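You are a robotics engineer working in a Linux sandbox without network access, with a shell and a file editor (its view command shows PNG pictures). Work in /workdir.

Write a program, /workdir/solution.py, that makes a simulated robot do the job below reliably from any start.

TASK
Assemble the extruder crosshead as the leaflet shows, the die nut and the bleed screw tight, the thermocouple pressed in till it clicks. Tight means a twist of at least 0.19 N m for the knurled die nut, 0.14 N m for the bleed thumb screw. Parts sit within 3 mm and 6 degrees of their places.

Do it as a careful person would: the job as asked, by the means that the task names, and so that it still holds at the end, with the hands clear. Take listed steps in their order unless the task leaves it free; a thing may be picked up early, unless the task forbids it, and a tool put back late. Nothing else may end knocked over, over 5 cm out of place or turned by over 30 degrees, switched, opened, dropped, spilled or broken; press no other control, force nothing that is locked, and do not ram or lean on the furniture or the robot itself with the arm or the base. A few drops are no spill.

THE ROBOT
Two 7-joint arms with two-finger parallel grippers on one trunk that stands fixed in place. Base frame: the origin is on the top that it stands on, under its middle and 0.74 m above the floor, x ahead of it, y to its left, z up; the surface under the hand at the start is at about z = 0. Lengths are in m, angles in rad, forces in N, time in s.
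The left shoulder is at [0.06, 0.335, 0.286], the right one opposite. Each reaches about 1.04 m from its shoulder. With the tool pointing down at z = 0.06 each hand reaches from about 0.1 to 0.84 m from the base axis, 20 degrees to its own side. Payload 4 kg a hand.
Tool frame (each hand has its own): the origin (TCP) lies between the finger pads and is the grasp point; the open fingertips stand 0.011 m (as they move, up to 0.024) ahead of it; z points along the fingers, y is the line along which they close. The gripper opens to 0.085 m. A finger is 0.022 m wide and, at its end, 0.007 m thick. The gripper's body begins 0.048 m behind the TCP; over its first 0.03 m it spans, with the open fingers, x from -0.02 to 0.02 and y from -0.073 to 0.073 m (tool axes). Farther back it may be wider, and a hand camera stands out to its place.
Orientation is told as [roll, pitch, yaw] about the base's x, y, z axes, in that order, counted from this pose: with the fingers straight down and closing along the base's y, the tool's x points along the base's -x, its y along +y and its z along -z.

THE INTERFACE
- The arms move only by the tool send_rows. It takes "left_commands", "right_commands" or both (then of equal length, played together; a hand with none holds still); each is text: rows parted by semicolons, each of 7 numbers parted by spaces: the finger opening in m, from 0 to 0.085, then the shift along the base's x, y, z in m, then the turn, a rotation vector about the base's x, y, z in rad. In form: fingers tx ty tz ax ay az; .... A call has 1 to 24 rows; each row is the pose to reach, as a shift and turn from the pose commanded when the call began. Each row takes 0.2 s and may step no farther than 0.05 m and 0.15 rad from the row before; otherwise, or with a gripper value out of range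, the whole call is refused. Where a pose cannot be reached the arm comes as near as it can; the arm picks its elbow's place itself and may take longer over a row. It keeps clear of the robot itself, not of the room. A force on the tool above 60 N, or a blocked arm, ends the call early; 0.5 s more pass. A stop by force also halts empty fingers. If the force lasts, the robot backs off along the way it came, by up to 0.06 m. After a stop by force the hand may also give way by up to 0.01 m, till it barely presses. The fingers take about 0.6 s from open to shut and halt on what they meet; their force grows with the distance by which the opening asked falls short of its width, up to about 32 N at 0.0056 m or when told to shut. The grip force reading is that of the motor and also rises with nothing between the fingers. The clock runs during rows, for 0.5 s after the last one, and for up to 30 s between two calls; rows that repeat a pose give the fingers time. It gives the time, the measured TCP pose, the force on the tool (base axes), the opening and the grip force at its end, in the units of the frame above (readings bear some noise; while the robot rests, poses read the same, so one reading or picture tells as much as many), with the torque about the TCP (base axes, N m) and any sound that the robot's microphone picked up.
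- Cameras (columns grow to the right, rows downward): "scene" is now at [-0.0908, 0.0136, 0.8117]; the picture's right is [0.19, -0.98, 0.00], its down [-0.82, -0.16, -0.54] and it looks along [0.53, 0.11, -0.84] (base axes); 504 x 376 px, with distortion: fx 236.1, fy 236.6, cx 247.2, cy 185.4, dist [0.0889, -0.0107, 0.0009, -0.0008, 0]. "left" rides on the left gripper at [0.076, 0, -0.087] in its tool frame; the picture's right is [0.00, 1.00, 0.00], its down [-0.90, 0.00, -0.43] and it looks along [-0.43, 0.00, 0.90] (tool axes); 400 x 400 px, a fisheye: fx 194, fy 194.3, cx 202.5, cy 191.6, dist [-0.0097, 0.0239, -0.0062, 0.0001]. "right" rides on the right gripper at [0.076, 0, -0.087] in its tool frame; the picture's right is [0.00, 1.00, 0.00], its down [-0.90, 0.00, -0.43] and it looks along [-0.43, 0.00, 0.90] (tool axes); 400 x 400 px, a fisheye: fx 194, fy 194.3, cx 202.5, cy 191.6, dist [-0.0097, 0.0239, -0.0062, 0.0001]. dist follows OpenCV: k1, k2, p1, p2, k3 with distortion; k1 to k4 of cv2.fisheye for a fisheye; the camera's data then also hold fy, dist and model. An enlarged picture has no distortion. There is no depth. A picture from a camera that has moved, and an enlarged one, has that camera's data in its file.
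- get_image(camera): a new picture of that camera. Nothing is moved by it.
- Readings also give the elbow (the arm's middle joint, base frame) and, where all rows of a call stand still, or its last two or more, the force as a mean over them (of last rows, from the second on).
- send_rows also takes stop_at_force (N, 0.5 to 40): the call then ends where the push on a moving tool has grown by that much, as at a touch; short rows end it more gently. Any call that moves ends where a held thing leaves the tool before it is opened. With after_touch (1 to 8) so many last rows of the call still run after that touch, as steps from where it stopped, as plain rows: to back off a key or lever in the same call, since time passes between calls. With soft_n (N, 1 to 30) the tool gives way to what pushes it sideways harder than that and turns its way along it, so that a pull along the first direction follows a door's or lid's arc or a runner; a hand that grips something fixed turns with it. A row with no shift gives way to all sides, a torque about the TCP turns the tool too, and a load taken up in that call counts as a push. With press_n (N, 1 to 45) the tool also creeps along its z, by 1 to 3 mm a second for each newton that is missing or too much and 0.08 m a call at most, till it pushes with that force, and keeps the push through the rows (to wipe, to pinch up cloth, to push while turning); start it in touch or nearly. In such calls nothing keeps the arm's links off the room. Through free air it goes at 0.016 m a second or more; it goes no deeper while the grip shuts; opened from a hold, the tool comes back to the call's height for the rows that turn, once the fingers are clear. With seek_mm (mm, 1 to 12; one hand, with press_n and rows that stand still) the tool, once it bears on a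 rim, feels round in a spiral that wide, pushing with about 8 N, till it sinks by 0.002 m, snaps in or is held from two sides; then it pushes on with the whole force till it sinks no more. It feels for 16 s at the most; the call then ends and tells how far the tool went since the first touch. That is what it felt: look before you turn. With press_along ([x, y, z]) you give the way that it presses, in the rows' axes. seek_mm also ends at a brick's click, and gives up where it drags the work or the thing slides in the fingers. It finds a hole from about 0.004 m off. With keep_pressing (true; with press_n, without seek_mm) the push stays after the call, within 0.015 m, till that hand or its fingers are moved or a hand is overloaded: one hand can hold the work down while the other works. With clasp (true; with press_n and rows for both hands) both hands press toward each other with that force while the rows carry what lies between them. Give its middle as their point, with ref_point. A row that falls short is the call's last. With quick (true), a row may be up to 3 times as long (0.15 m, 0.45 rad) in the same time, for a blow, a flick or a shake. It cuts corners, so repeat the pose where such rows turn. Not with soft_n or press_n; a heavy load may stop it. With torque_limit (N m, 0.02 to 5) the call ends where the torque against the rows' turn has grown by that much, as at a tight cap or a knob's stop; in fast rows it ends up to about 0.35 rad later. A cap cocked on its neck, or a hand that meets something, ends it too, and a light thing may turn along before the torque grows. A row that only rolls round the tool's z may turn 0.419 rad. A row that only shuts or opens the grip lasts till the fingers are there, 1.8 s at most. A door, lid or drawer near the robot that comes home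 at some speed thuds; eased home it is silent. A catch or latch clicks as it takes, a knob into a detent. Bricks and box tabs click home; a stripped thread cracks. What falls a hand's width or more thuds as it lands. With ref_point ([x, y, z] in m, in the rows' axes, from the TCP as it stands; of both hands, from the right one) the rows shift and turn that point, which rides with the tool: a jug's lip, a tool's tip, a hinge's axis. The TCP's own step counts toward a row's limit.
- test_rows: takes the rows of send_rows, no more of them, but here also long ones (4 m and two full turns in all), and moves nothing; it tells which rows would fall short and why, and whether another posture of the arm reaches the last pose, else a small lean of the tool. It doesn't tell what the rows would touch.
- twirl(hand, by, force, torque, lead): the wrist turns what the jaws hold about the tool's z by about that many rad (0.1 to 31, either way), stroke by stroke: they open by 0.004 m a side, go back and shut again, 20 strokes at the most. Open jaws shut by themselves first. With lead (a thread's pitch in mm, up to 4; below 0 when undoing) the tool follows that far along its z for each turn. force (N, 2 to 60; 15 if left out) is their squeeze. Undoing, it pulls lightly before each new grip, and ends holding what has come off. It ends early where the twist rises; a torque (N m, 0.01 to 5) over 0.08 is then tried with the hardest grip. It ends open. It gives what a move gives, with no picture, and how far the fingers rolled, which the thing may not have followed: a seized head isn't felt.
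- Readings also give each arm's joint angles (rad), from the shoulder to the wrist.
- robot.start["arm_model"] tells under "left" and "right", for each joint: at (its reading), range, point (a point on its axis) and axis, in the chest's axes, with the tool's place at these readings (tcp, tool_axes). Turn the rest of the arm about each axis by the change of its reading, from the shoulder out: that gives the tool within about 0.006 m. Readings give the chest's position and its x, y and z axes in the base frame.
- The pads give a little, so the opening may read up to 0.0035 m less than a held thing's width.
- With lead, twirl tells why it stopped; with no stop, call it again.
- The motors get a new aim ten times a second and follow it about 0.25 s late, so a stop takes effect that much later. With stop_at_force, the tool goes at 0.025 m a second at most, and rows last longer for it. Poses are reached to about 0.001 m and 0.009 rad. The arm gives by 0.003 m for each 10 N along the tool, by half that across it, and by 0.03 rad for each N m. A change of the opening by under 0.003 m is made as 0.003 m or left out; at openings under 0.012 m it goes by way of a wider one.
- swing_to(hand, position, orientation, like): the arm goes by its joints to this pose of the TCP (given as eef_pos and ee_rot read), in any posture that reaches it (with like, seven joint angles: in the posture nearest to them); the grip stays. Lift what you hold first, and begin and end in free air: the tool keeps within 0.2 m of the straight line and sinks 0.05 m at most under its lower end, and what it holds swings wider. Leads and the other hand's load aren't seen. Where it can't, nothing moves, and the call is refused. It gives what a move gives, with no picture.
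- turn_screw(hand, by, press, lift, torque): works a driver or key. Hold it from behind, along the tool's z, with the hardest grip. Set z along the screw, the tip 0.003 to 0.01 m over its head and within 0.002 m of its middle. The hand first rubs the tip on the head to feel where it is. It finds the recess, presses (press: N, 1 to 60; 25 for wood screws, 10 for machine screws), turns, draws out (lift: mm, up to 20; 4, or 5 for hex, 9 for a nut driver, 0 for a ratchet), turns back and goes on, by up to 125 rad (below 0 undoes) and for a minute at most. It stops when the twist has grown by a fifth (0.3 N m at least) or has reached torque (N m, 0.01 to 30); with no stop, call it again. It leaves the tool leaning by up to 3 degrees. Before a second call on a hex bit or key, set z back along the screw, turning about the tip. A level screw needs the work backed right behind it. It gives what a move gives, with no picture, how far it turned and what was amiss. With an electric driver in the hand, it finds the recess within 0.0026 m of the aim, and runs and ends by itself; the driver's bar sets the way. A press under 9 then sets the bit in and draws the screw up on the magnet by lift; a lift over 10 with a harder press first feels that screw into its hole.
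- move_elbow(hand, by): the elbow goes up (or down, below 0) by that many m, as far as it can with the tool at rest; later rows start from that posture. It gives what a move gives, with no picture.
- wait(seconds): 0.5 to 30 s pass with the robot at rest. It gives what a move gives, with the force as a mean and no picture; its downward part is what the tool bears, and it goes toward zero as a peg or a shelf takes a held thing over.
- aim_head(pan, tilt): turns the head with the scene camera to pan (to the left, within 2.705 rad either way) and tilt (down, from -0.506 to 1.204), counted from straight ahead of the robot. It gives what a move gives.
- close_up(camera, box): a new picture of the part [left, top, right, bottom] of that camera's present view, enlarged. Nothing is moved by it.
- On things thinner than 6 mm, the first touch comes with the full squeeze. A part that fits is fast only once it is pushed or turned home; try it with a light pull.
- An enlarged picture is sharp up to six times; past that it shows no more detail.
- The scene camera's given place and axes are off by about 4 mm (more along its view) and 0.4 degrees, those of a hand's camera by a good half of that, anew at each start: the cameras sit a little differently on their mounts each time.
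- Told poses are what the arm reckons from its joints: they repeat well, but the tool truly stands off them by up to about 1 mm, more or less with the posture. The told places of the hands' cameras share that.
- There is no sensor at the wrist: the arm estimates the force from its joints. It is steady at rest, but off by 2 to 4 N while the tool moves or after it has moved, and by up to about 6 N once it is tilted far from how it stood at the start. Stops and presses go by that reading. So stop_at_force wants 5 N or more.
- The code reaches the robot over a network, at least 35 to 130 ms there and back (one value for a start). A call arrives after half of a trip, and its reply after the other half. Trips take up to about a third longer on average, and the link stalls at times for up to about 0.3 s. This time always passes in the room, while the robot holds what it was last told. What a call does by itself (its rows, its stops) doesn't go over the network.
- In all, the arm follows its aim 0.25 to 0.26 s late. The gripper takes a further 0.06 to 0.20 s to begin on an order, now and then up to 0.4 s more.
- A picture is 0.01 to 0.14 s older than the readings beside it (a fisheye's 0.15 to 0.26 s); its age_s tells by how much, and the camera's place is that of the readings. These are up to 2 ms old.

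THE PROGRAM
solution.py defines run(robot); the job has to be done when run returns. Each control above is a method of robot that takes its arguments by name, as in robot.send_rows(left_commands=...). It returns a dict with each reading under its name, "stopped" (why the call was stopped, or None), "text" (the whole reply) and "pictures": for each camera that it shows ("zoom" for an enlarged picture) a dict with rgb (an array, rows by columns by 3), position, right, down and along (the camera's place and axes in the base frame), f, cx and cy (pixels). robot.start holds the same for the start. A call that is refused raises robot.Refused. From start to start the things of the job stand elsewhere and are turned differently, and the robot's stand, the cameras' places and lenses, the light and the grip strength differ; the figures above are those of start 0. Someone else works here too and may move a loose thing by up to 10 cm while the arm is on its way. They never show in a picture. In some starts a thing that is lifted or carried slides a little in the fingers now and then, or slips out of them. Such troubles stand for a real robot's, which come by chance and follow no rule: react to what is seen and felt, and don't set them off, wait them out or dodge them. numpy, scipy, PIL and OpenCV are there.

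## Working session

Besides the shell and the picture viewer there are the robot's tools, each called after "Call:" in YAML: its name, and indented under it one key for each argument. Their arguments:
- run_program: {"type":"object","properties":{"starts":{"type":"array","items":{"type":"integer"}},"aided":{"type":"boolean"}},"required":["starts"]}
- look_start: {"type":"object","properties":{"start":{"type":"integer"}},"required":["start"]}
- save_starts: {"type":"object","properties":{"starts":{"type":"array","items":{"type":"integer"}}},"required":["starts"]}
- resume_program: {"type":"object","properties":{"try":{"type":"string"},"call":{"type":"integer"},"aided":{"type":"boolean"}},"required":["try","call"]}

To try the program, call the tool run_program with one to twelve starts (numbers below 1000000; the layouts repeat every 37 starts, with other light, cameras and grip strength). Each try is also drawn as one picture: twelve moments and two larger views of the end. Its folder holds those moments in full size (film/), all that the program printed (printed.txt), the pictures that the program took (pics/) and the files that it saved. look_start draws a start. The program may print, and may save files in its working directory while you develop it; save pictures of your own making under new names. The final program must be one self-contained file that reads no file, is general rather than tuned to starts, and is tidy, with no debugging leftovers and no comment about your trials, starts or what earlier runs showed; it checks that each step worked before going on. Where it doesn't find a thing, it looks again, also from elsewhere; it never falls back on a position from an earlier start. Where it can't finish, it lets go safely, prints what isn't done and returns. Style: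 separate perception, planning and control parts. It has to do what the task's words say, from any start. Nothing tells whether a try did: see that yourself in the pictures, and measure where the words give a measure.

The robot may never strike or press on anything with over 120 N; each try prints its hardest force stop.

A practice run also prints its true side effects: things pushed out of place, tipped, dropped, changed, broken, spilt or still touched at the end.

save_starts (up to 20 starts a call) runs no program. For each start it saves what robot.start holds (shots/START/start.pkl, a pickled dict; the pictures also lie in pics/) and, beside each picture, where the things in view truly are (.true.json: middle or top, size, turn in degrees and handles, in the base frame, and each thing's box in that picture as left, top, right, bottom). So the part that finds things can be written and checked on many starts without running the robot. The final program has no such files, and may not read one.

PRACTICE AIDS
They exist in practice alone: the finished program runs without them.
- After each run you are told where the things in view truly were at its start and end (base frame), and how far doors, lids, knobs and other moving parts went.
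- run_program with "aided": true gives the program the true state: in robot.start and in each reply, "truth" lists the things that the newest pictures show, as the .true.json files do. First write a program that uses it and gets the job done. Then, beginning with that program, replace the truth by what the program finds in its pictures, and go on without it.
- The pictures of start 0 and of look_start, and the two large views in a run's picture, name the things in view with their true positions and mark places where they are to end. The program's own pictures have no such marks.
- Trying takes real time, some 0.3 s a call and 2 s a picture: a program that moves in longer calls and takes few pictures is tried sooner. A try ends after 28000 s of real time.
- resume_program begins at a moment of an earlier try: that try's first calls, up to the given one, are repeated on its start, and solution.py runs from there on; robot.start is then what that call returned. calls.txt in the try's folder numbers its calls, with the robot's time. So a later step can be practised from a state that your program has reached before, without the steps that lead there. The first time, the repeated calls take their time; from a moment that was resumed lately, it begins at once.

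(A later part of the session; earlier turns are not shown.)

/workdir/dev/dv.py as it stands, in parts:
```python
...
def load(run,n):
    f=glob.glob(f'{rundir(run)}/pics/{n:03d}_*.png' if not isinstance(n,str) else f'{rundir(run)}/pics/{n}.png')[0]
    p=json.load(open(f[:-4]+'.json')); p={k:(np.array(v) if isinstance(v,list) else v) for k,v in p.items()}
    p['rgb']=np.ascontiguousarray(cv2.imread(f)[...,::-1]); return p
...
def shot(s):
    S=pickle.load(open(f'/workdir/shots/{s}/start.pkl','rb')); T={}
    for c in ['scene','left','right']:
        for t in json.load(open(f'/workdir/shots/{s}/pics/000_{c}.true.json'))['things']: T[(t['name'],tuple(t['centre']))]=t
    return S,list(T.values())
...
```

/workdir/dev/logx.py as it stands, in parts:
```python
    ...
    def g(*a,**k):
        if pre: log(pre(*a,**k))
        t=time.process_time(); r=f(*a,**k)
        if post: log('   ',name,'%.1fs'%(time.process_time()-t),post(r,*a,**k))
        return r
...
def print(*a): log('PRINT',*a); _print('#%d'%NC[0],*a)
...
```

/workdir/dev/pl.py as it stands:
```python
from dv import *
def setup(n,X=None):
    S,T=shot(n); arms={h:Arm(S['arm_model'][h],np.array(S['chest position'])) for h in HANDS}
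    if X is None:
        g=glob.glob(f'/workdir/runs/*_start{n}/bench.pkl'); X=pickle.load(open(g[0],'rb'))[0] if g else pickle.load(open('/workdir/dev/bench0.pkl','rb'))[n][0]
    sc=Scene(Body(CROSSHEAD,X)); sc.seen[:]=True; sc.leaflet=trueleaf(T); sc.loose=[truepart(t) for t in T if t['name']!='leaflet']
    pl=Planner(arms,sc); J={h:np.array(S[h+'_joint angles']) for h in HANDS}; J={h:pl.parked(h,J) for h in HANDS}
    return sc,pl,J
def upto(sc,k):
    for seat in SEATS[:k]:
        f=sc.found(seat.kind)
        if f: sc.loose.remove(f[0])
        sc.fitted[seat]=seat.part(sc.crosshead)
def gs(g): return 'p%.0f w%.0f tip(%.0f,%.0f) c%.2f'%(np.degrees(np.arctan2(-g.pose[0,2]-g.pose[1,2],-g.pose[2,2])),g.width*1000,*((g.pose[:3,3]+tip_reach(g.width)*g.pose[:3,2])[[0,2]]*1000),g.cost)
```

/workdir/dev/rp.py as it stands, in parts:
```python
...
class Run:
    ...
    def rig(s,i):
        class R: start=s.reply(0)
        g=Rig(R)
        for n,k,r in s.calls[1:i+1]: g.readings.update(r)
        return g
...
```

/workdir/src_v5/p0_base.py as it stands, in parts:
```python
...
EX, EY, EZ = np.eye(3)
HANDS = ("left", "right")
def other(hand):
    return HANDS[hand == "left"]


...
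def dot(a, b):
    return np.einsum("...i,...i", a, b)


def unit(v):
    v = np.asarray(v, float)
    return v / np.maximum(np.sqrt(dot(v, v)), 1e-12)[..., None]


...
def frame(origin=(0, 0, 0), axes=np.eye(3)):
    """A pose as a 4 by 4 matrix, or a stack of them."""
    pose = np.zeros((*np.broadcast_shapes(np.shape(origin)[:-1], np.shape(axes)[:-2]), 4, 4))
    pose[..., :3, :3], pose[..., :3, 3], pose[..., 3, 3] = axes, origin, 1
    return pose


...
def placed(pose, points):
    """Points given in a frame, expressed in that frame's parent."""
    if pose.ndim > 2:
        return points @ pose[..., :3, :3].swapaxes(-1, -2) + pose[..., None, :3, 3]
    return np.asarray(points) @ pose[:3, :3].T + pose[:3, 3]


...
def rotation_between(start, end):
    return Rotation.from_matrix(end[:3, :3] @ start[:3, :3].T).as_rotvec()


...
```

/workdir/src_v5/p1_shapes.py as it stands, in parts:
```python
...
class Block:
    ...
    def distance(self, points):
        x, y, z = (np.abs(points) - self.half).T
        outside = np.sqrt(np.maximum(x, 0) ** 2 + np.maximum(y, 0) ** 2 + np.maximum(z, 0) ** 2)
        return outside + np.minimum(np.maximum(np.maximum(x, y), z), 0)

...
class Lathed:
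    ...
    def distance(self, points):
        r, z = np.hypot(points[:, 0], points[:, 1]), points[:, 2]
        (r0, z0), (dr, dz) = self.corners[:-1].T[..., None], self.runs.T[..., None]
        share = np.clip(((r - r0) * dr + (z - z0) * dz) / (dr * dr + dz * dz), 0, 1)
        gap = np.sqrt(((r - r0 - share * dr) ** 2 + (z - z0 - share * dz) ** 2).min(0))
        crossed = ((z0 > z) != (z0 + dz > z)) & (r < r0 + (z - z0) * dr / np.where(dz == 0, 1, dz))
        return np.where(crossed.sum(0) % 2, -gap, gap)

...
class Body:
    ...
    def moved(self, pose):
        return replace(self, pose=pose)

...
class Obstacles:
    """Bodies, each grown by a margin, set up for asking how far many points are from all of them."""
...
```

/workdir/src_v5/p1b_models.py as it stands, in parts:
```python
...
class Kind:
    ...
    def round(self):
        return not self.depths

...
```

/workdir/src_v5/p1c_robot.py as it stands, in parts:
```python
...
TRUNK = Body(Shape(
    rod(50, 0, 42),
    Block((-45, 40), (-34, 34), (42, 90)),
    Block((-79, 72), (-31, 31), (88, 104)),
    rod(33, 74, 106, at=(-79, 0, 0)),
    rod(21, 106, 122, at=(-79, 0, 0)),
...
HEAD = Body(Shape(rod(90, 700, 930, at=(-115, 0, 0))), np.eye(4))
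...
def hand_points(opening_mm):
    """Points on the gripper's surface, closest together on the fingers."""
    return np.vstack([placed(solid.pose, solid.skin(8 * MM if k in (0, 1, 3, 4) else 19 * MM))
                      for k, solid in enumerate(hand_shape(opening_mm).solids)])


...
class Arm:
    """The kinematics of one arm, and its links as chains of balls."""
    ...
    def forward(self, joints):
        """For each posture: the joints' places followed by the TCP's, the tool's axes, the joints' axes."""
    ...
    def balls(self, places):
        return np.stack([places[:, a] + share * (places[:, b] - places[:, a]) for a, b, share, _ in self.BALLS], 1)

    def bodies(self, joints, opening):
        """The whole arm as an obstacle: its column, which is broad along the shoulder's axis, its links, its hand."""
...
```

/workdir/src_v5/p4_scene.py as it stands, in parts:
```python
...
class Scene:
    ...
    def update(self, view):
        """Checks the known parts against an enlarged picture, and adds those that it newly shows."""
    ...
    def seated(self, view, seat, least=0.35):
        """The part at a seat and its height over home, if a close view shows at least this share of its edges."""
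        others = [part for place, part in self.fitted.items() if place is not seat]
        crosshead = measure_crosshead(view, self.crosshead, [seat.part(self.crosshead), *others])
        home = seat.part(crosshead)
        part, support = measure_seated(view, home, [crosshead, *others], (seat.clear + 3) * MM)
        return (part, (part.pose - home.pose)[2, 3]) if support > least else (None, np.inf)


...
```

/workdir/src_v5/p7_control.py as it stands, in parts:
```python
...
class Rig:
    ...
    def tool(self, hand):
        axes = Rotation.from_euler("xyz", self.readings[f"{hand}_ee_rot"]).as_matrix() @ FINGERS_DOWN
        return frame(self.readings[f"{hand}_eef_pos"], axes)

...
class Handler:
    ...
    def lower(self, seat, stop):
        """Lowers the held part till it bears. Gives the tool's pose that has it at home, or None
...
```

```bash
cd /workdir; for s in 49 33 51 58 50 40 36 15; do echo "== $s"; awk '/===== thermo/{f=1} /===== bleed/{f=0} f' runs/014_start$s/log.txt | grep -E "leg |measure_held|lower |seek|felt|feel|heard|PRINT|measure_seated" | sed -E 's/ +/ /g; s/measure_/m_/; s/ F \[.*//; s/\{.*\}/SEEK/' | cut -c1-170 | tail -n +2; done | head -120
```

```text
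== 49
 m_held 0.1s [-0.3 -0. -0.2]/[-0. 0. -0.] sup 0.73
 m_held 0.1s [ 0.4 0.2 -2.4]/[ 0. -0. 0.] sup 0.77
 m_held 0.1s [0.1 0.1 0.1]/[ 0. -0. 0.] sup 0.85
 lower 0.5s thermocouple [ 0.4 -0.2 17.7]
 #185 382.9 send_rows r SEEK [149.5 -70.8 92.7] w13.7
 m_held 0.1s [ 0.3 -0.2 0.2]/[-0. -0. -0.] sup 0.85
 m_seated 0.1s thermocouple [0.1 0.1 0.3]/[-0.2 0.4 0. ] sup 0.89
 m_seated 0.1s thermocouple [-0. 0. -0.2]/[0.3 0.2 0. ] sup 0.79
 | heard: snap
== 33
PRINT Fitting the thermocouple: the fingers met something on their way to the thermocouple.
 leg 2.2s ther[546 226 8] t92 q0.93 left pitch 90 w14 lvl 45 lean 3 cost 1.3 to ther[339 29 8] t92 q0.00
 m_held 0.1s [ 1.7 -0.8 -0.3]/[ 0. 0. -0.] sup 0.81
 m_held 0.1s [-0.1 0.3 -0.1]/[-0. -0. -0.] sup 0.47
 leg 1.1s ther[338 30 8] t92 q1.00 left pitch 60 w14 lvl 37 lean 33 cost 4.4 to seat
 m_held 0.1s [0.2 0.3 0.1]/[-0. -0. 0.] sup 0.60
 m_held 0.1s [ 0.3 -0.4 0.1]/[ 0. -0. -0.1] sup 0.60
 m_held 0.1s [ 1.5 0. -0.4]/[ 0. -0. -0.] sup 0.61
 lower 0.4s thermocouple [ 0.5 0.1 17.3]
 #181 353.1 send_rows l SEEK [394.8 235.3 99.4] w13.7
 m_held 0.1s [-0. 0. -0.]/[ 0. -0. -0.] sup 0.08
PRINT Fitting the thermocouple: the thermocouple does not sit in the fingers as it was taken.
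 m_held 0.1s [-2.7 -0.3 0.1]/[ 0. 0. -0.] sup 0.50
 leg 0.2s ther[339 29 8] t92 q1.00 left pitch 60 w14 lvl 37 lean 33 cost 4.6 to seat
 m_held 0.1s [-0.1 0.3 -0.1]/[-0. -0. 0.] sup 0.62
PRINT Fitting the thermocouple: the left hand fell short of its aim.
 m_held 0.1s [-0. -0.1 -0. ]/[ 0. -0. -0.] sup 0.57
 leg 1.0s ther[340 30 8] t92 q1.00 left pitch 45 w14 lvl 39 lean 48 cost 4.1 to seat
 m_held 0.1s [0.3 0.5 0.3]/[-0. -0. 0.] sup 0.73
PRINT Fitting the thermocouple: the left hand fell short of its aim.
 m_held 0.1s [ 0.1 -0.1 0.1]/[ 0. -0. -0.] sup 0.87
 leg 1.0s ther[338 28 8] t92 q1.00 left pitch 45 w14 lvl 36 lean 48 cost 4.1 to seat
 m_held 0.1s [-0. 0.2 0.1]/[ 0. 0. -0.] sup 0.72
 m_held 0.1s [ 0.3 -0.5 0.2]/[ 0.1 -0. -0.1] sup 0.60
 m_held 0.1s [ 1.9 0. -0.9]/[ 0. -0. -0.] sup 0.77
 lower 0.4s thermocouple [-0.4 -0.4 18.1]
 #249 503.9 send_rows l SEEK [406.5 264.8 113.7] w13.7
 m_held 0.1s [-2.3 0.2 -0.8]/[ 0. -0. -0.] sup 0.72
PRINT Fitting the thermocouple: the thermocouple does not go in.
 m_held 0.1s [-1.3 0.3 -0.1]/[-0. 0. -0.] sup 0.79
 leg 0.6s ther[339 29 8] t92 q1.00 left pitch 45 w14 lvl 33 lean 48 cost 4.3 to seat
 m_held 0.1s [-0.3 0.1 -0.2]/[ 0. 0. -0.] sup 0.79
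 m_held 0.1s [ 1. -0.8 0.1]/[ 0.1 -0. -0.1] sup 0.81
 m_held 0.1s [-0.2 0. -0. ]/[ 0. 0. -0.] sup 0.71
 lower 0.4s thermocouple [ 0.3 0.4 17.7]
 #276 559.0 send_rows l SEEK [408.8 239. 93.7] w13.7
 | heard: snap
 m_held 0.1s [-0.4 0.2 -0.3]/[-0. 0. 0.] sup 0.76
 m_seated 0.0s thermocouple [ 0.1 0. -0.1]/[ 0. 0.1 -0. ] sup 0.81
== 51
 leg 0.5s ther[390 30 8] t92 q1.00 right pitch 45 w14 lvl 33 lean 48 cost 4.8 to seat
 m_held 0.1s [-0.1 -0.2 -0.1]/[ 0. 0. -0.] sup 0.65
 m_held 0.1s [ 2. -0. -2.5]/[ 0. -0. -0.] sup 0.81
 m_held 0.1s [-0. -0. -0.]/[-0. -0. 0.] sup 0.76
 lower 0.3s thermocouple [-0.8 0.7 17.7]
 #193 371.1 send_rows r SEEK [271. 7.5 93. ] w13.6
 m_held 0.1s [-0.9 0.1 -2.9]/[-0. 0. 0.] sup 0.70
PRINT Fitting the thermocouple: the thermocouple does not go in.
 m_seated 0.1s thermocouple [-0. 0. 1.1]/[0.1 0.1 0. ] sup 0.82
 m_seated 0.1s thermocouple [ 0.1 -0.1 0.5]/[ 0.4 0.4 -0. ] sup 0.81
 | heard: snap
== 58
 m_held 0.1s [0.2 0.4 0.1]/[-0. -0. -0.1] sup 0.79
PRINT Fitting the thermocouple: the right hand fell short of its aim.
 m_held 0.1s [-0.2 -0.3 -0.2]/[-0. -0. 0.] sup 0.82
 leg 0.1s ther[330 51 8] t92 q1.00 right pitch 60 w14 lvl 37 lean 33 cost 5.2 to seat
 m_held 0.1s [-0.3 -0.1 -0.2]/[ 0. 0. -0.] sup 0.59
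PRINT Fitting the thermocouple: the right hand fell short of its aim.
 m_held 0.1s [-0.1 -0.2 0. ]/[-0. 0. 0.] sup 0.68
 leg 1.1s ther[330 51 8] t92 q1.00 right pitch 60 w14 lvl 37 lean 33 cost 4.2 to seat
 m_held 0.1s [0. 0.2 0.1]/[-0. -0. 0.] sup 0.73
 m_held 0.1s [ 0.4 -0.3 0.1]/[ 0. -0. -0.1] sup 0.79
 m_held 0.1s [ 1.7 0.3 -2.2]/[ 0. -0. 0.] sup 0.85
 lower 0.3s thermocouple [ 0.8 0. 17.2]
 #195 369.0 send_rows r SEEK [590.3 65.2 107.3] w13.6
 m_held 0.1s [-2.5 0. -0.9]/[-0. -0. 0.] sup 0.71
PRINT Fitting the thermocouple: the thermocouple does not go in.
 m_held 0.1s [ 0.1 -0. 0.1]/[-0. -0. 0.] sup 0.58
 leg 0.2s ther[331 52 8] t92 q1.00 right pitch 60 w14 lvl 37 lean 33 cost 4.7 to seat
 m_held 0.1s [-0.1 -0.2 -0. ]/[ 0. -0. -0.] sup 0.67
 m_held 0.1s [ 0.3 -0.1 0.2]/[ 0. -0. -0.1] sup 0.66
 m_held 0.2s [0.3 0.1 0.1]/[-0. -0. 0.] sup 0.79
 lower 0.5s thermocouple [ 0.9 -0. 16.5]
 #222 432.9 send_rows r SEEK [585.4 55.9 90.8] w13.6
 m_held 0.1s [ 0. -0. -0.]/[ 0. -0. -0.] sup 0.00
PRINT Fitting the thermocouple: the thermocouple does not sit in the fingers as it was taken.
 m_held 0.1s [ 0.1 -0.5 0.1]/[-0. -0. 0.] sup 0.49
 leg 0.1s ther[330 52 8] t92 q1.00 right pitch 60 w14 lvl 37 lean 33 cost 4.7 to seat
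 m_held 0.1s [-1.6 0.3 -0.2]/[-0. 0. 0.] sup 0.77
 m_held 0.1s [ 2.1 0.4 -0.8]/[-0. -0. 0.] sup 0.74
 m_held 0.1s [-0. 0.2 -0.1]/[-0. -0. 0.] sup 0.86
 lower 0.5s thermocouple [-0.1 0.1 0.2]
 m_seated 0.1s thermocouple [0.1 0. 0.9]/[ 0.1 0.1 -0. ] sup 0.84
 m_seated 0.1s thermocouple [0.1 0.1 0.2]/[0.2 0.3 0. ] sup 0.85
 | heard: snap
== 50
 m_held 0.1s [-0. 0.2 -0.1]/[ 0. -0. -0.] sup 0.72
 m_held 0.1s [ 0.2 0.2 -0. ]/[ 0. 0. -0.] sup 0.77
 m_held 0.1s [-0.1 0.1 -0.2]/[-0. 0. 0.] sup 0.79
 lower 0.3s thermocouple [ 0.9 -0.7 17.2]
 #162 294.5 send_rows l SEEK [604.7 56.8 103.6] w13.6
 m_held 0.1s [ 1.6 -0.2 -3. ]/[ 0. 0. -0.] sup 0.90
 m_seated 0.1s thermocouple [ 0. -0. 1.2]/[-0.1 -0.3 0. ] sup 0.85
 m_seated 0.0s thermocouple [ 0. 0.1 -0.1]/[-0.2 0.2 0. ] sup 0.82
 | heard: snap
== 40
 m_held 0.1s [ 0.1 -0.1 0.1]/[ 0. -0. -0.] sup 0.68
 m_held 0.1s [ 0.3 -0.1 0.1]/[ 0. -0. -0.] sup 0.63
 m_held 0.1s [ 0. -0.4 -0. ]/[ 0. 0. -0.] sup 0.61
 lower 0.3s thermocouple [ 0.1 -0.1 16.7]
 #171 342.5 send_rows r SEEK [214.9 247.4 98.5] w13.7
 m_held 0.1s [-3.9 0.1 -0.5]/[-0. 0. 0.] sup 0.83
PRINT Fitting the thermocouple: the thermocouple does not go in.
 m_held 0.1s [0. 0. 0.]/[-0. 0. 0.] sup 0.63
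 leg 0.4s ther[340 -19 8] t92 q1.00 right pitch 45 w14 lvl 33 lean 48 cost 3.9 to seat
 m_held 0.1s [0. 0.4 0. ]/[-0. 0. 0.] sup 0.78
 m_held 0.1s [0.2 0.2 0.1]/[-0. 0. 0.] sup 0.73
 m_held 0.1s [-0. -0. -0.1]/[-0. 0. 0.] sup 0.72
 lower 0.4s thermocouple [-0.4 0.4 0.7]
```

```bash
cd /workdir/dev; export OMP_NUM_THREADS=1 OPENBLAS_NUM_THREADS=1; cat > t54.py <<'EOF'
from rp import *
for s in (49,33,51,58,50,40,36):
    r=Run('014_start%d'%s)
    for i,(n,k,rep) in enumerate(r.calls):
        if k.get('seek_mm'):
            h='left' if 'left_commands' in k else 'right'; a=r.rig(i-1).tool(h); b=r.rig(i).tool(h); p=r.rig(i-3).tool(h)
            u=unit(a[:3,2]*(1,1,0)) if a[2,2]>-.99 else a[:3,0]; v=np.cross(EZ,u); B=np.c_[u,v,EZ]
            txt=[l for l in rep['text'].split('\n') if 'seek' in l.lower() or 'felt' in l.lower() or 'touch' in l.lower()]
            print(s,i,'lean %.0f camup %.1f'%(np.degrees(np.arccos(-a[2,2])),a[2,0]),'moved(u,v,z)',((b-a)[:3,3]@B*1000).round(1),'F',(np.array(r.calls[i-1][2][h+'_wrist_force'])@B).round(1),(np.array(rep[h+'_wrist_force'])@B).round(1),'dt %.0f'%(rep['time_s']-r.calls[i-1][2]['time_s']),rep['stopped'],[(kk,vv) for kk,vv in rep.items() if not kk.startswith(('left','right','time','text','pictures','truth','chest','head','stopped'))],txt)
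EOF
python3 t54.py | cut -c1-420
```

```text
49 185 lean 60 camup 0.9 moved(u,v,z) [ -0.   -0.5 -16.7] F [-5.5  0.  -0.2] [-3.5 -3.2  6.1] dt 19 None [('the right tool went since the first touch', [-0.0001, -0.0003, -0.0003])] ['the right tool went since the first touch: [-0.0001, -0.0003, -0.0003]']
33 181 lean 60 camup -0.9 moved(u,v,z) [  1.6   0.6 -13.3] F [ 0.3 -2.6  1.7] [-0.1 -3.9 -0.2] dt 14 stopped in row 3 (left hand): it sank and bears again, or is held from two sides; the commanded pose is now the measured one [('the left tool went since the first touch', [-0.0007, 0.0017, -0.0132])] ['the left tool went since the first touch: [-0.0007, 0.0017, -0.0132]']
33 249 lean 45 camup -0.7 moved(u,v,z) [ 0.5  0.5 -2.4] F [-1.1 -0.1 -0.7] [-6.2 -1.2  7.7] dt 17 None [('the left tool went since the first touch', [-0.0007, -0.0008, -0.0022])] ['the left tool went since the first touch: [-0.0007, -0.0008, -0.0022]']
33 276 lean 45 camup -0.7 moved(u,v,z) [ -2.3   0.9 -18.6] F [-2.4 -2.4  1. ] [-3.7 -3.2  2.2] dt 7 stopped in row 3 (left hand): it sank and bears again, or is held from two sides; the commanded pose is now the measured one [('the left tool went since the first touch', [0.0008, -0.0018, -0.0184]), ('heard', 'snap')] ['the left tool went since the first touch: [0.0008, -0.0018, -0.0184]']
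33 297 lean 15 camup -0.3 moved(u,v,z) [ 1.3 -0.7 -5. ] F [-0.  -3.8  0.9] [-0.3 -2.6  0.4] dt 5 stopped in row 3 (left hand): it sank and bears again, or is held from two sides; the commanded pose is now the measured one [('the left tool went since the first touch', [0.0001, 0.0001, -0.0001])] ['the left tool went since the first touch: [0.0001, 0.0001, -0.0001]']
51 193 lean 45 camup -0.7 moved(u,v,z) [ -4.7   0.4 -18.6] F [ 1.2 -0.  -1.4] [1.9 0.4 1.2] dt 8 stopped in row 3 (right hand): it sank and bears again, or is held from two sides; the commanded pose is now the measured one [('the right tool went since the first touch', [0.0038, -0.0006, -0.0183])] ['the right tool went since the first touch: [0.0038, -0.0006, -0.0183]']
58 195 lean 60 camup -0.9 moved(u,v,z) [-3.1 -3.1 -3.5] F [0.8 2.1 3.4] [2.3 0.5 9.6] dt 17 None [('the right tool went since the first touch', [-0.0042, -0.0004, -0.0034])] ['the right tool went since the first touch: [-0.0042, -0.0004, -0.0034]']
58 222 lean 60 camup -0.9 moved(u,v,z) [ -1.4  -1.7 -19.3] F [ 2.2 -0.6  2.3] [ 2.7 12.8  8.8] dt 18 None [('the right tool went since the first touch', [-0.0008, -0.0014, -0.003])] ['the right tool went since the first touch: [-0.0008, -0.0014, -0.003]']
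50 162 lean 30 camup -0.5 moved(u,v,z) [ -0.8  -0.4 -16.7] F [ 1.5  0.4 -1.6] [ 0.8 -0.  -0.1] dt 3 stopped in row 3 (left hand): it sank and bears again, or is held from two sides; the commanded pose is now the measured one [('the left tool went since the first touch', [-0.0002, 0.0006, -0.0152])] ['the left tool went since the first touch: [-0.0002, 0.0006, -0.0152]']
50 282 lean 0 camup -0.0 moved(u,v,z) [ 4.1 -0.1 -3.6] F [ 2.1 -0.2 -2.1] [-0.6  2.6  0.5] dt 17 None [('the right tool went since the first touch', [0.003, -0.003, -0.0036])] ['the right tool went since the first touch: [0.003, -0.003, -0.0036]']
40 171 lean 45 camup -0.7 moved(u,v,z) [  2.1   1.1 -18.9] F [-0.6  0.2  1.1] [-6.5 -1.2  8.9] dt 18 None [('the right tool went since the first touch', [-0.0027, -0.0006, -0.0026])] ['the right tool went since the first touch: [-0.0027, -0.0006, -0.0026]']
36 144 lean 0 camup -0.0 moved(u,v,z) [ -0.    2.5 -40.1] F [0.2 1.7 0.9] [1.2 1.1 2.3] dt 7 stopped in row 3 (left hand): it sank and bears again, or is held from two sides; the commanded pose is now the measured one [('the left tool went since the first touch', [-0.0025, 0.0, -0.04])] ['the left tool went since the first touch: [-0.0025, 0.0, -0.04]']
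```

```bash
cd /workdir; for s in 58 28; do L=runs/014_start$s/log.txt; n=$(grep -n "fell short" $L | head -1 | cut -d: -f1); sed -n "$((n-9)),$((n+3))p" $L | sed -E 's/ +/ /g' | cut -c1-210; echo; done; L=runs/014_start33/log.txt; n=$(grep -n "fell short" $L | head -1 | cut -d: -f1); sed -n "$((n-6)),$((n))p" $L | sed -E 's/ +/ /g' | cut -c1-210
```

```text
 measure 0.1s ther[714 -50 8] t93 q1.85 [-0. 1. -0.2]/[1.4 0.1 0.1] sup 0.69
 #145 250.8 send_rows r {'stop_at_force': 10} [714.9 -44.8 28.8] w28.3 F [0.6 0. 1.2] q [ 0.4 1.27 0.03 0.54 -0.08 1.31 -2.06]
 #146 252.2 send_rows r [715. -44.8 28.9] w16.1 F [0.3 0.1 1.5] q [ 0.4 1.27 0.03 0.54 -0.08 1.31 -2.06]
 #147 254.4 send_rows r [715.2 -44.6 129.1] w16.1 F [ 0.3 0.3 -0.6] q [ 0.4 1.21 0.04 0.36 -0.09 1.56 -2.07]
 #148 close_up {'camera': 'right', 'box': [105, 137, 297, 329]}
 measure_held 0.1s [0.2 0.4 0.1]/[-0. -0. -0.1] sup 0.79
 #148 swing_to right REFUSED swing_to was refused: it found no way there; nothing moved [ 0.4 1.21 0.04 0.36 -0.09 1.56 -2.07] [ 0.42 0.29 -0.74 1.16 0.21 0.88 -0.72]
 #149 260.2 send_rows r [488.8 177.3 513.7] w16.1 F [ 1.4 -1.5 -2.3] q [ 0.52 0.37 -0.43 1.06 0.02 0.96 -0.8 ]
 #150 261.6 send_rows r [416.5 197.5 556.3] w16.1 F [ 0.8 -1.6 0.1] q [ 0.61 0.32 -0.49 0.99 0.1 1.08 -0.62]
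PRINT Fitting the thermocouple: the right hand fell short of its aim.
 #151 264.1 swing_to r [325.7 51.5 128.8] w16.1 F [-0.1 0.3 -0.5] q [-0. 0. -0.01 -0. 0. 0. -0. ]
 #152 265.5 send_rows r [325.6 51.7 128.8] w16.1 F [ 0. 0.4 -0.4] q [ 0.93 0.58 0. 1.67 -0.05 0.92 -0.9 ]
 #153 close_up {'camera': 'right', 'box': [106, 137, 298, 329]}

 #169 315.3 send_rows l [331.1 128.1 127.3] w14.1 F [-3.6 0.7 -1.5] q [-0.05 0.61 0.02 2.21 -1. 1.01 -0.34]
 #170 close_up {'camera': 'left', 'box': [116, 136, 285, 306]}
 measure_held 0.1s [-0.1 -0.1 -0.1]/[-0. 0. -0.] sup 0.62
 #170 swing_to left REFUSED swing_to was refused: it found no way there; nothing moved [-0.05 0.61 0.02 2.21 -1. 1.01 -0.34] [ 0.41 0.8 -0.48 1.64 -0.24 1.32 2.41]
 #171 321.1 send_rows l [241.4 37.7 146.5] w14.1 F [-3.6 0.2 -1.7] q [ 0.07 0.82 -0.61 1.82 -0.31 1.14 1.32]
 #172 326.5 send_rows l [230.7 27. 148.2] w14.1 F [-2.4 -0.4 -0.5] q [ 0.08 0.62 -0.24 2.35 -1.2 0.88 -0.07]
 #173 332.0 send_rows l [226.6 21. 148. ] w14.1 F [-2.8 0.6 -1.3] q [ 1.44 1.15 1.56 1.93 -1.1 2.05 -3.06]
 | left hand out of reach, approached as far as the arm can: row 23 (row 23: joint 6, 7 at its end (1 is at the shoulder); short by 0.001 m and 0.105 rad)
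 #174 333.6 send_rows l [220.9 8.8 149.5] w14.1 F [-2.1 1.4 -1.2] q [ 1.65 1. 1.51 1.89 -1. 1.77 -2.88]
PRINT Fitting the thermocouple: the left hand fell short of its aim.
 #174 swing_to left REFUSED swing_to was refused: it found no way there; nothing moved [ 1.65 1. 1.51 1.89 -1. 1.77 -2.88] [-0.21 -0.28 -0.09 2. -0.76 1.55 -1.41]
 #175 339.0 send_rows l [250.3 134.2 415.3] w14.1 F [-1.4 -0.4 -0.4] q [ 0.96 -0.43 0.61 2.02 -0.47 1.24 -1.86]
 #176 344.6 swing_to l [319.7 175.3 126.9] w14.1 F [-2.1 0.2 -0.3] q [ 0.01 -0. 0.01 0. -0. 0. 0. ]

 #202 395.7 send_rows l [487.3 191.8 648.8] w13.7 F [ 0.1 -1.2 -1.4] q [ 0.15 0.32 -0.04 0.37 -0.21 2.05 0.1 ]
 | left hand out of reach, approached as far as the arm can: row 4 (row 4: joint 6 at its end (1 is at the shoulder); short by 0.006 m and 0.035 rad)
 #203 396.9 send_rows l [485.8 192.7 648.9] w13.7 F [ 0.3 -1.7 -0.9] q [-0.03 0.35 -0.51 0.36 0.03 2.05 0.15]
 | left hand out of reach, approached as far as the arm can: row 2 (row 2: joint 6 at its end (1 is at the shoulder); short by 0.003 m and 0.122 rad)
 #204 397.9 send_rows l [483.6 194.3 649.4] w13.7 F [ 0. -1.9 -0.5] q [-0.07 0.35 -0.54 0.36 -0.01 2.06 0.27]
 | left hand out of reach, approached as far as the arm can: row 2 (row 2: joint 6 at its end (1 is at the shoulder); short by 0.004 m and 0.122 rad)
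PRINT Fitting the thermocouple: the left hand fell short of its aim.
```

```bash
cd /workdir/dev; export OMP_NUM_THREADS=1 OPENBLAS_NUM_THREADS=1; cat > t55.py <<'EOF'
from rp import *
rows=[]
for d in sorted(glob.glob('/workdir/runs/01[234]_*')):
    r=Run(os.path.basename(d)); cur=dict(r.R[0][2])
    for n,k,rep in r.R[1:]:
        if n=='swing_to':
            h=k['hand']; A=r.arms[h]; a=np.array(cur[h+'_joint angles']); b=np.array(k['like']); Q=np.linspace(a,b,25); P,R,_=A.forward(Q); p=P[:,7]
            u=unit(p[-1]-p[0]); t=((p-p[0])@u).clip(0,np.linalg.norm(p[-1]-p[0])); dev=np.linalg.norm(p-p[0]-t[:,None]*u,axis=1).max()
            sink=p[[0,-1],2].min()-p[:,2].min(); tilt=np.degrees(np.arccos(-R[:,2,2]))
            O=Obstacles([TRUNK,HEAD,*r.arms[other(h)].bodies(np.array(cur[other(h)+'_joint angles']),.085)])
            room=min((O.distance(A.balls(P),.4)-A.RADII).min(),O.distance(placed(frame(p,R),hand_points(85)),.3).min())
            rows.append((isinstance(rep,str),np.abs(b-a).max(),np.abs(b-a).argmax()+1,dev,sink,room,cur[h+'_width'],tilt[0],tilt[-1],tilt.max(),np.linalg.norm(p[-1]-p[0]),np.linalg.norm(rotation_between(R[0],R[-1])),cur[h+'_grip_force']>5,(np.minimum(b-A.low,A.high-b)).min(),os.path.basename(d),a,b,rep if isinstance(rep,str) else ''))
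        if isinstance(rep,dict): cur.update(rep)
pickle.dump(rows,open('swings.pkl','wb'))
print(len(rows),sum(r[0] for r in rows),{r[-1] for r in rows})
print('dq j dev sink room w tilt0 tilt1 tiltmax len rot held slack')
for r in rows:
    if r[0]: print('%.2f %d %.3f %.3f %.3f w%.3f %3.0f %3.0f %3.0f %.2f %.2f %d %.2f %s'%r[1:15])
ok=np.array([r[1:14] for r in rows if not r[0]],float)
for nm,m in (('held',ok[:,11]>0),('empty',ok[:,11]==0)): print(nm,m.sum(),'max',ok[m].max(0).round(2),'minroom',ok[m,4].min().round(3))
EOF
python3 t55.py | cut -c1-200 | tail -70
```

```text
dq j dev sink room w tilt0 tilt1 tiltmax len rot held slack
0.43 5 0.006 0.000 0.001 w0.025  82  99  99 0.12 0.64 0 0.58 013_start12
1.35 3 0.124 0.000 0.013 w0.014 111 134 135 0.60 0.77 1 1.23 013_start12
0.62 1 0.043 0.000 0.124 w0.014 135 134 138 0.18 0.58 1 0.95 013_start12
0.83 1 0.071 0.000 0.090 w0.014 134 100 134 0.39 0.76 1 1.07 013_start12
0.36 3 0.039 0.000 -0.067 w0.085 115 106 115 0.39 0.95 0 1.18 013_start12
0.41 1 0.086 0.000 -0.077 w0.085 107  55 107 0.62 1.43 0 1.08 013_start12
0.42 5 0.005 0.000 -0.002 w0.085  81 100 100 0.12 0.69 0 0.58 013_start12
0.54 4 0.051 0.000 0.079 w0.085  61 103 103 0.38 0.92 0 0.65 013_start12
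0.36 3 0.039 0.000 -0.068 w0.085 115 106 115 0.39 0.95 0 1.18 013_start12
0.82 2 0.068 0.000 0.010 w0.085  66 130 130 0.54 1.18 0 0.94 013_start12
0.39 5 0.004 0.000 -0.000 w0.085  82 100 100 0.12 0.75 0 0.57 013_start12
0.54 4 0.052 0.000 0.079 w0.085  61 103 103 0.38 0.93 0 0.65 013_start12
0.79 1 0.150 0.000 -0.063 w0.085 103  82 103 0.71 1.60 0 0.68 013_start12
0.43 7 0.005 0.000 0.002 w0.085  81 100 100 0.12 0.88 0 0.58 013_start12
0.54 4 0.051 0.000 0.081 w0.085  62 103 103 0.38 0.92 0 0.65 013_start12
0.36 3 0.039 0.000 -0.066 w0.085 115 106 115 0.39 0.95 0 1.18 013_start12
0.86 2 0.076 0.000 0.028 w0.085  65 130 130 0.58 1.20 0 0.94 013_start12
0.38 5 0.003 0.000 0.003 w0.085  82 101 101 0.12 0.76 0 0.57 013_start12
0.54 4 0.052 0.000 0.082 w0.085  62 103 103 0.38 0.93 0 0.65 013_start12
0.36 3 0.039 0.000 -0.069 w0.085 115 105 115 0.39 0.95 0 1.18 013_start12
0.82 2 0.055 0.000 -0.055 w0.085  48 106 106 0.47 1.03 0 0.90 013_start12
0.41 5 0.005 0.000 0.002 w0.085  82 100 100 0.12 0.68 0 0.58 013_start12
0.54 4 0.052 0.000 0.081 w0.085  61 103 103 0.38 0.93 0 0.65 013_start12
0.36 3 0.039 0.000 -0.067 w0.085 115 106 115 0.39 0.95 0 1.18 013_start12
0.80 2 0.060 0.000 0.014 w0.085  59 118 118 0.50 1.05 0 0.89 013_start12
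0.38 5 0.003 0.000 0.002 w0.085  82 101 101 0.12 0.75 0 0.57 013_start12
0.54 4 0.052 0.000 0.079 w0.085  61 103 103 0.38 0.92 0 0.65 013_start12
1.22 5 0.097 0.000 0.063 w0.085  37 114 114 0.25 1.49 0 0.60 013_start12
0.71 6 0.067 0.000 0.110 w0.085  81 115 115 0.41 1.31 0 0.60 013_start12
0.78 4 0.124 0.000 -0.065 w0.085  37 131 131 0.68 1.83 0 0.49 013_start12
0.42 1 0.055 0.000 -0.076 w0.085  49  66  66 0.45 1.26 0 0.56 013_start12
1.19 6 0.107 0.000 -0.088 w0.085  70 108 108 0.49 1.23 0 1.15 013_start12
0.43 5 0.005 0.000 0.001 w0.085  81  99  99 0.12 0.69 0 0.58 013_start12
0.54 4 0.052 0.000 0.080 w0.085  61 103 103 0.38 0.93 0 0.65 013_start12
0.39 5 0.004 0.000 0.001 w0.085  82 100 100 0.12 0.75 0 0.57 013_start12
0.54 4 0.051 0.000 0.082 w0.085  61 103 103 0.38 0.93 0 0.65 013_start12
0.38 5 0.003 0.000 0.003 w0.085  82 101 101 0.12 0.76 0 0.57 013_start12
0.54 4 0.051 0.000 0.082 w0.085  61 103 103 0.38 0.93 0 0.65 013_start12
0.38 5 0.004 0.000 0.002 w0.085  82 101 101 0.12 0.75 0 0.57 013_start12
0.55 4 0.051 0.000 0.079 w0.085  62 103 103 0.38 0.92 0 0.65 013_start12
0.39 5 0.004 0.000 -0.000 w0.085  81 100 100 0.12 0.75 0 0.57 013_start12
0.54 4 0.051 0.000 0.080 w0.085  61 103 103 0.38 0.92 0 0.65 013_start12
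0.70 4 0.043 0.000 -0.086 w0.085  72  90  90 0.40 0.82 0 0.67 013_start3
0.70 4 0.037 0.000 -0.089 w0.085  75  87  87 0.36 0.58 0 0.50 013_start3
0.53 1 0.072 0.000 -0.089 w0.085 105  76 105 0.45 1.00 0 0.97 013_start3
2.75 7 0.005 0.000 0.137 w0.014  49  45  51 0.17 2.31 1 0.64 014_start28
1.86 1 0.045 0.000 0.031 w0.014  24  42  54 0.29 1.75 1 0.49 014_start28
2.59 7 0.010 0.000 0.138 w0.013  49  45  54 0.20 2.15 1 0.65 014_start28
1.46 3 0.070 0.000 0.143 w0.013  76  94  94 0.30 0.80 1 1.02 014_start28
1.17 3 0.051 0.000 0.210 w0.013  84  57  84 0.40 0.90 1 0.40 014_start28
2.64 7 0.012 0.000 0.138 w0.013  47  45  52 0.20 2.13 1 0.64 014_start28
2.63 7 0.012 0.000 0.138 w0.013  47  45  52 0.19 2.12 1 0.64 014_start28
0.99 6 0.038 0.000 0.154 w0.013  55  82  82 0.26 1.36 1 0.92 014_start28
1.71 3 0.127 0.006 0.180 w0.013  83  65  84 0.58 0.63 1 1.01 014_start28
1.74 6 0.133 0.000 0.182 w0.013  89  78  93 0.44 1.05 1 0.51 014_start28
1.05 6 0.063 0.000 0.177 w0.013  86  77  95 0.21 0.64 1 0.80 014_start28
1.13 1 0.085 0.000 0.094 w0.013  77  72  90 0.09 0.32 1 0.84 014_start28
2.77 7 0.139 0.000 0.213 w0.014  34  53  53 0.68 3.10 1 0.44 014_start33
2.17 7 0.101 0.000 0.268 w0.014  26  33  33 0.56 2.44 1 0.61 014_start33
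1.91 7 0.105 0.000 0.249 w0.014  49  35  49 0.57 2.23 1 0.53 014_start33
1.82 7 0.070 0.000 0.262 w0.014  49  45  49 0.45 2.12 1 0.39 014_start33
2.17 7 0.114 0.000 0.278 w0.030  54  30  54 0.53 2.94 1 0.58 014_start36
0.65 6 0.068 0.000 0.164 w0.085  52  74  74 0.52 0.57 0 0.74 014_start36
3.54 7 0.049 0.000 0.104 w0.014  45  35  45 0.45 2.56 1 0.47 014_start40
1.36 7 0.078 0.000 0.242 w0.016   3  51  51 0.58 2.18 1 1.12 014_start58
1.22 7 0.135 0.000 0.225 w0.014  34  71  71 0.67 2.38 1 0.54 014_start58
1.17 4 0.141 0.000 0.244 w0.014  61  33  61 0.65 2.27 1 0.49 014_start58
held 352 max [3.01 7.   0.14 0.01 0.29 0.05  nan  nan  nan 0.71 3.14 1.   1.23] minroom -0.048
empty 2485 max [3.47 7.   0.15 0.03 0.3  0.09  nan  nan  nan 0.92 3.14 0.   1.24] minroom -0.105/workdir/dev/t55.py:9: RuntimeWarning: invalid value encountered in arccos
  sink=p[[0,-1],2].min()-p[:,2].min(); tilt=np.degrees(np.arccos(-R[:,2,2]))
```

```bash
cd /workdir/dev; export OMP_NUM_THREADS=1 OPENBLAS_NUM_THREADS=1; cat > t56.py <<'EOF'
from rp import *
from scipy.spatial.transform import Slerp
rows=pickle.load(open('swings.pkl','rb')); F=[];Y=[]
S=shot(0)[0]; AR={h:Arm(S['arm_model'][h],np.array(S['chest position'])) for h in HANDS}
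hands=[]
for d in sorted(glob.glob('/workdir/runs/01[234]_*')):
    hands+=[k['hand'] for n,k,rep in Run(os.path.basename(d)).R[1:] if n=='swing_to']
ang=lambda a,b:np.degrees(np.arccos(np.clip(dot(unit(a),unit(b)),-1,1)))
for r,h in zip(rows,hands):
    if not r[12] or r[5]<.02: continue
    A=AR[h]; P,R,_=A.forward(np.linspace(r[15],r[16],25)); g=R[:,2,:]; z=R[:,:,2]; s=np.linspace(0,1,41)[:,None]
    geo=unit(g[0]*(1-s)+g[-1]*s); zgeo=unit(z[0]*(1-s)+z[-1]*s)
    sl=Slerp([0,1],Rotation.from_matrix(R[[0,-1]]))(np.linspace(0,1,25))
    F.append([ang(g[:,None],geo).min(1).max(),ang(g,g[0]).max(),ang(g[0],g[-1]),np.minimum(ang(g,g[0]),ang(g,g[-1])).max(),(ang(g,g[0])+ang(g,g[-1])).max()-ang(g[0],g[-1]),ang(z[:,None],zgeo).min(1).max(),np.degrees((sl.inv()*Rotation.from_matrix(R)).magnitude().max()),ang(z,z[0]).max(),np.degrees(r[11])]); Y.append(r[0])
F=np.array(F);Y=np.array(Y); np.set_printoptions(precision=0)
print('geo g0max g01 nearest excess zgeo slerp z0max rot'); print(F[Y]); print('ok max',F[~Y].max(0)); print('ok top',F[~Y][np.argsort(-F[~Y,1])[:12]])
EOF
python3 t56.py
```

```text
geo g0max g01 nearest excess zgeo slerp z0max rot
[[  3.  18.  18.   9.   1.   4.   5.   7.  33.]
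 [  5.  36.  36.  19.   1.   3.   8.  38.  43.]
 [ 51.  94.  94.  63.  35.  10. 178.  51. 132.]
 [ 49.  69.  66.  56.  47.  25.  37.  47. 100.]
 [ 53.  96.  94.  64.  38.  16. 177.  62. 123.]
 [  2.  38.  38.  19.   0.   3.   7.  33.  46.]
 [  1.  51.  51.  25.   0.   2.   3.  28.  52.]
 [ 52.  93.  92.  63.  37.  15. 177.  60. 122.]
 [ 52.  93.  92.  63.  37.  16. 176.  61. 121.]
 [ 12.  73.  73.  37.   4.   2.   8.  27.  78.]
 [ 10.  28.  28.  16.   6.   3.  13.  33.  36.]
 [ 12.  16.  16.  12.  22.   8.  18.  60.  60.]
 [ 14.  33.  33.  21.  10.  10.  13.  14.  37.]
 [ 15.  15.   7.  15.  26.  13.  16.  16.  18.]
 [ 25.  26.  26.  25.  44.   2. 180.  86. 178.]
 [ 10.  10.   8.  10.  19.   4.  14.  54. 140.]
 [ 35.  57.  53.  42.  33.   2.  23.  83. 128.]
 [ 45.  77.  77.  56.  36.   6.  26.  93. 121.]
 [ 57.  80.  69.  63.  58.   8. 179.  49. 169.]
 [ 66.  84.  65.  70.  75.   3. 178.  28. 147.]
 [ 23.  53.  53.  34.  17.   3.  13.  48. 125.]
 [ 42.  95.  95.  58.  25.  13.  15.  96. 137.]
 [ 36.  87.  87.  52.  21.  13.  15.  85. 130.]]
ok max [ 54. 103. 103.  64.  70.  28. 180. 104. 180.]
ok top [[  5. 103. 103.  51.   0.  19.   9.  86. 103.]
 [ 54.  95.  95.  64.  38.  16.  16.  76. 163.]
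 [ 47.  94.  94.  62.  31.   8.  27.  59. 130.]
 [ 19.  94.  94.  50.   6.  12.  16.  93.  95.]
 [  3.  93.  93.  46.   0.   5.   4.  92.  94.]
 [ 34.  93.  93.  55.  17.  17.  22. 102. 104.]
 [ 45.  93.  93.  60.  29.   2.   2.   3. 180.]
 [ 17.  93.  93.  47.   5.   3.  11.  89.  96.]
 [ 29.  92.  92.  51.  13.  28.  29.  92.  92.]
 [ 39.  92.  92.  56.  23.   5.  11.  42. 149.]
 [  7.  91.  91.  46.   1.  10.   3.  89.  97.]
 [ 22.  83.  83.  45.   9.  10.  16.  29.  95.]]
```

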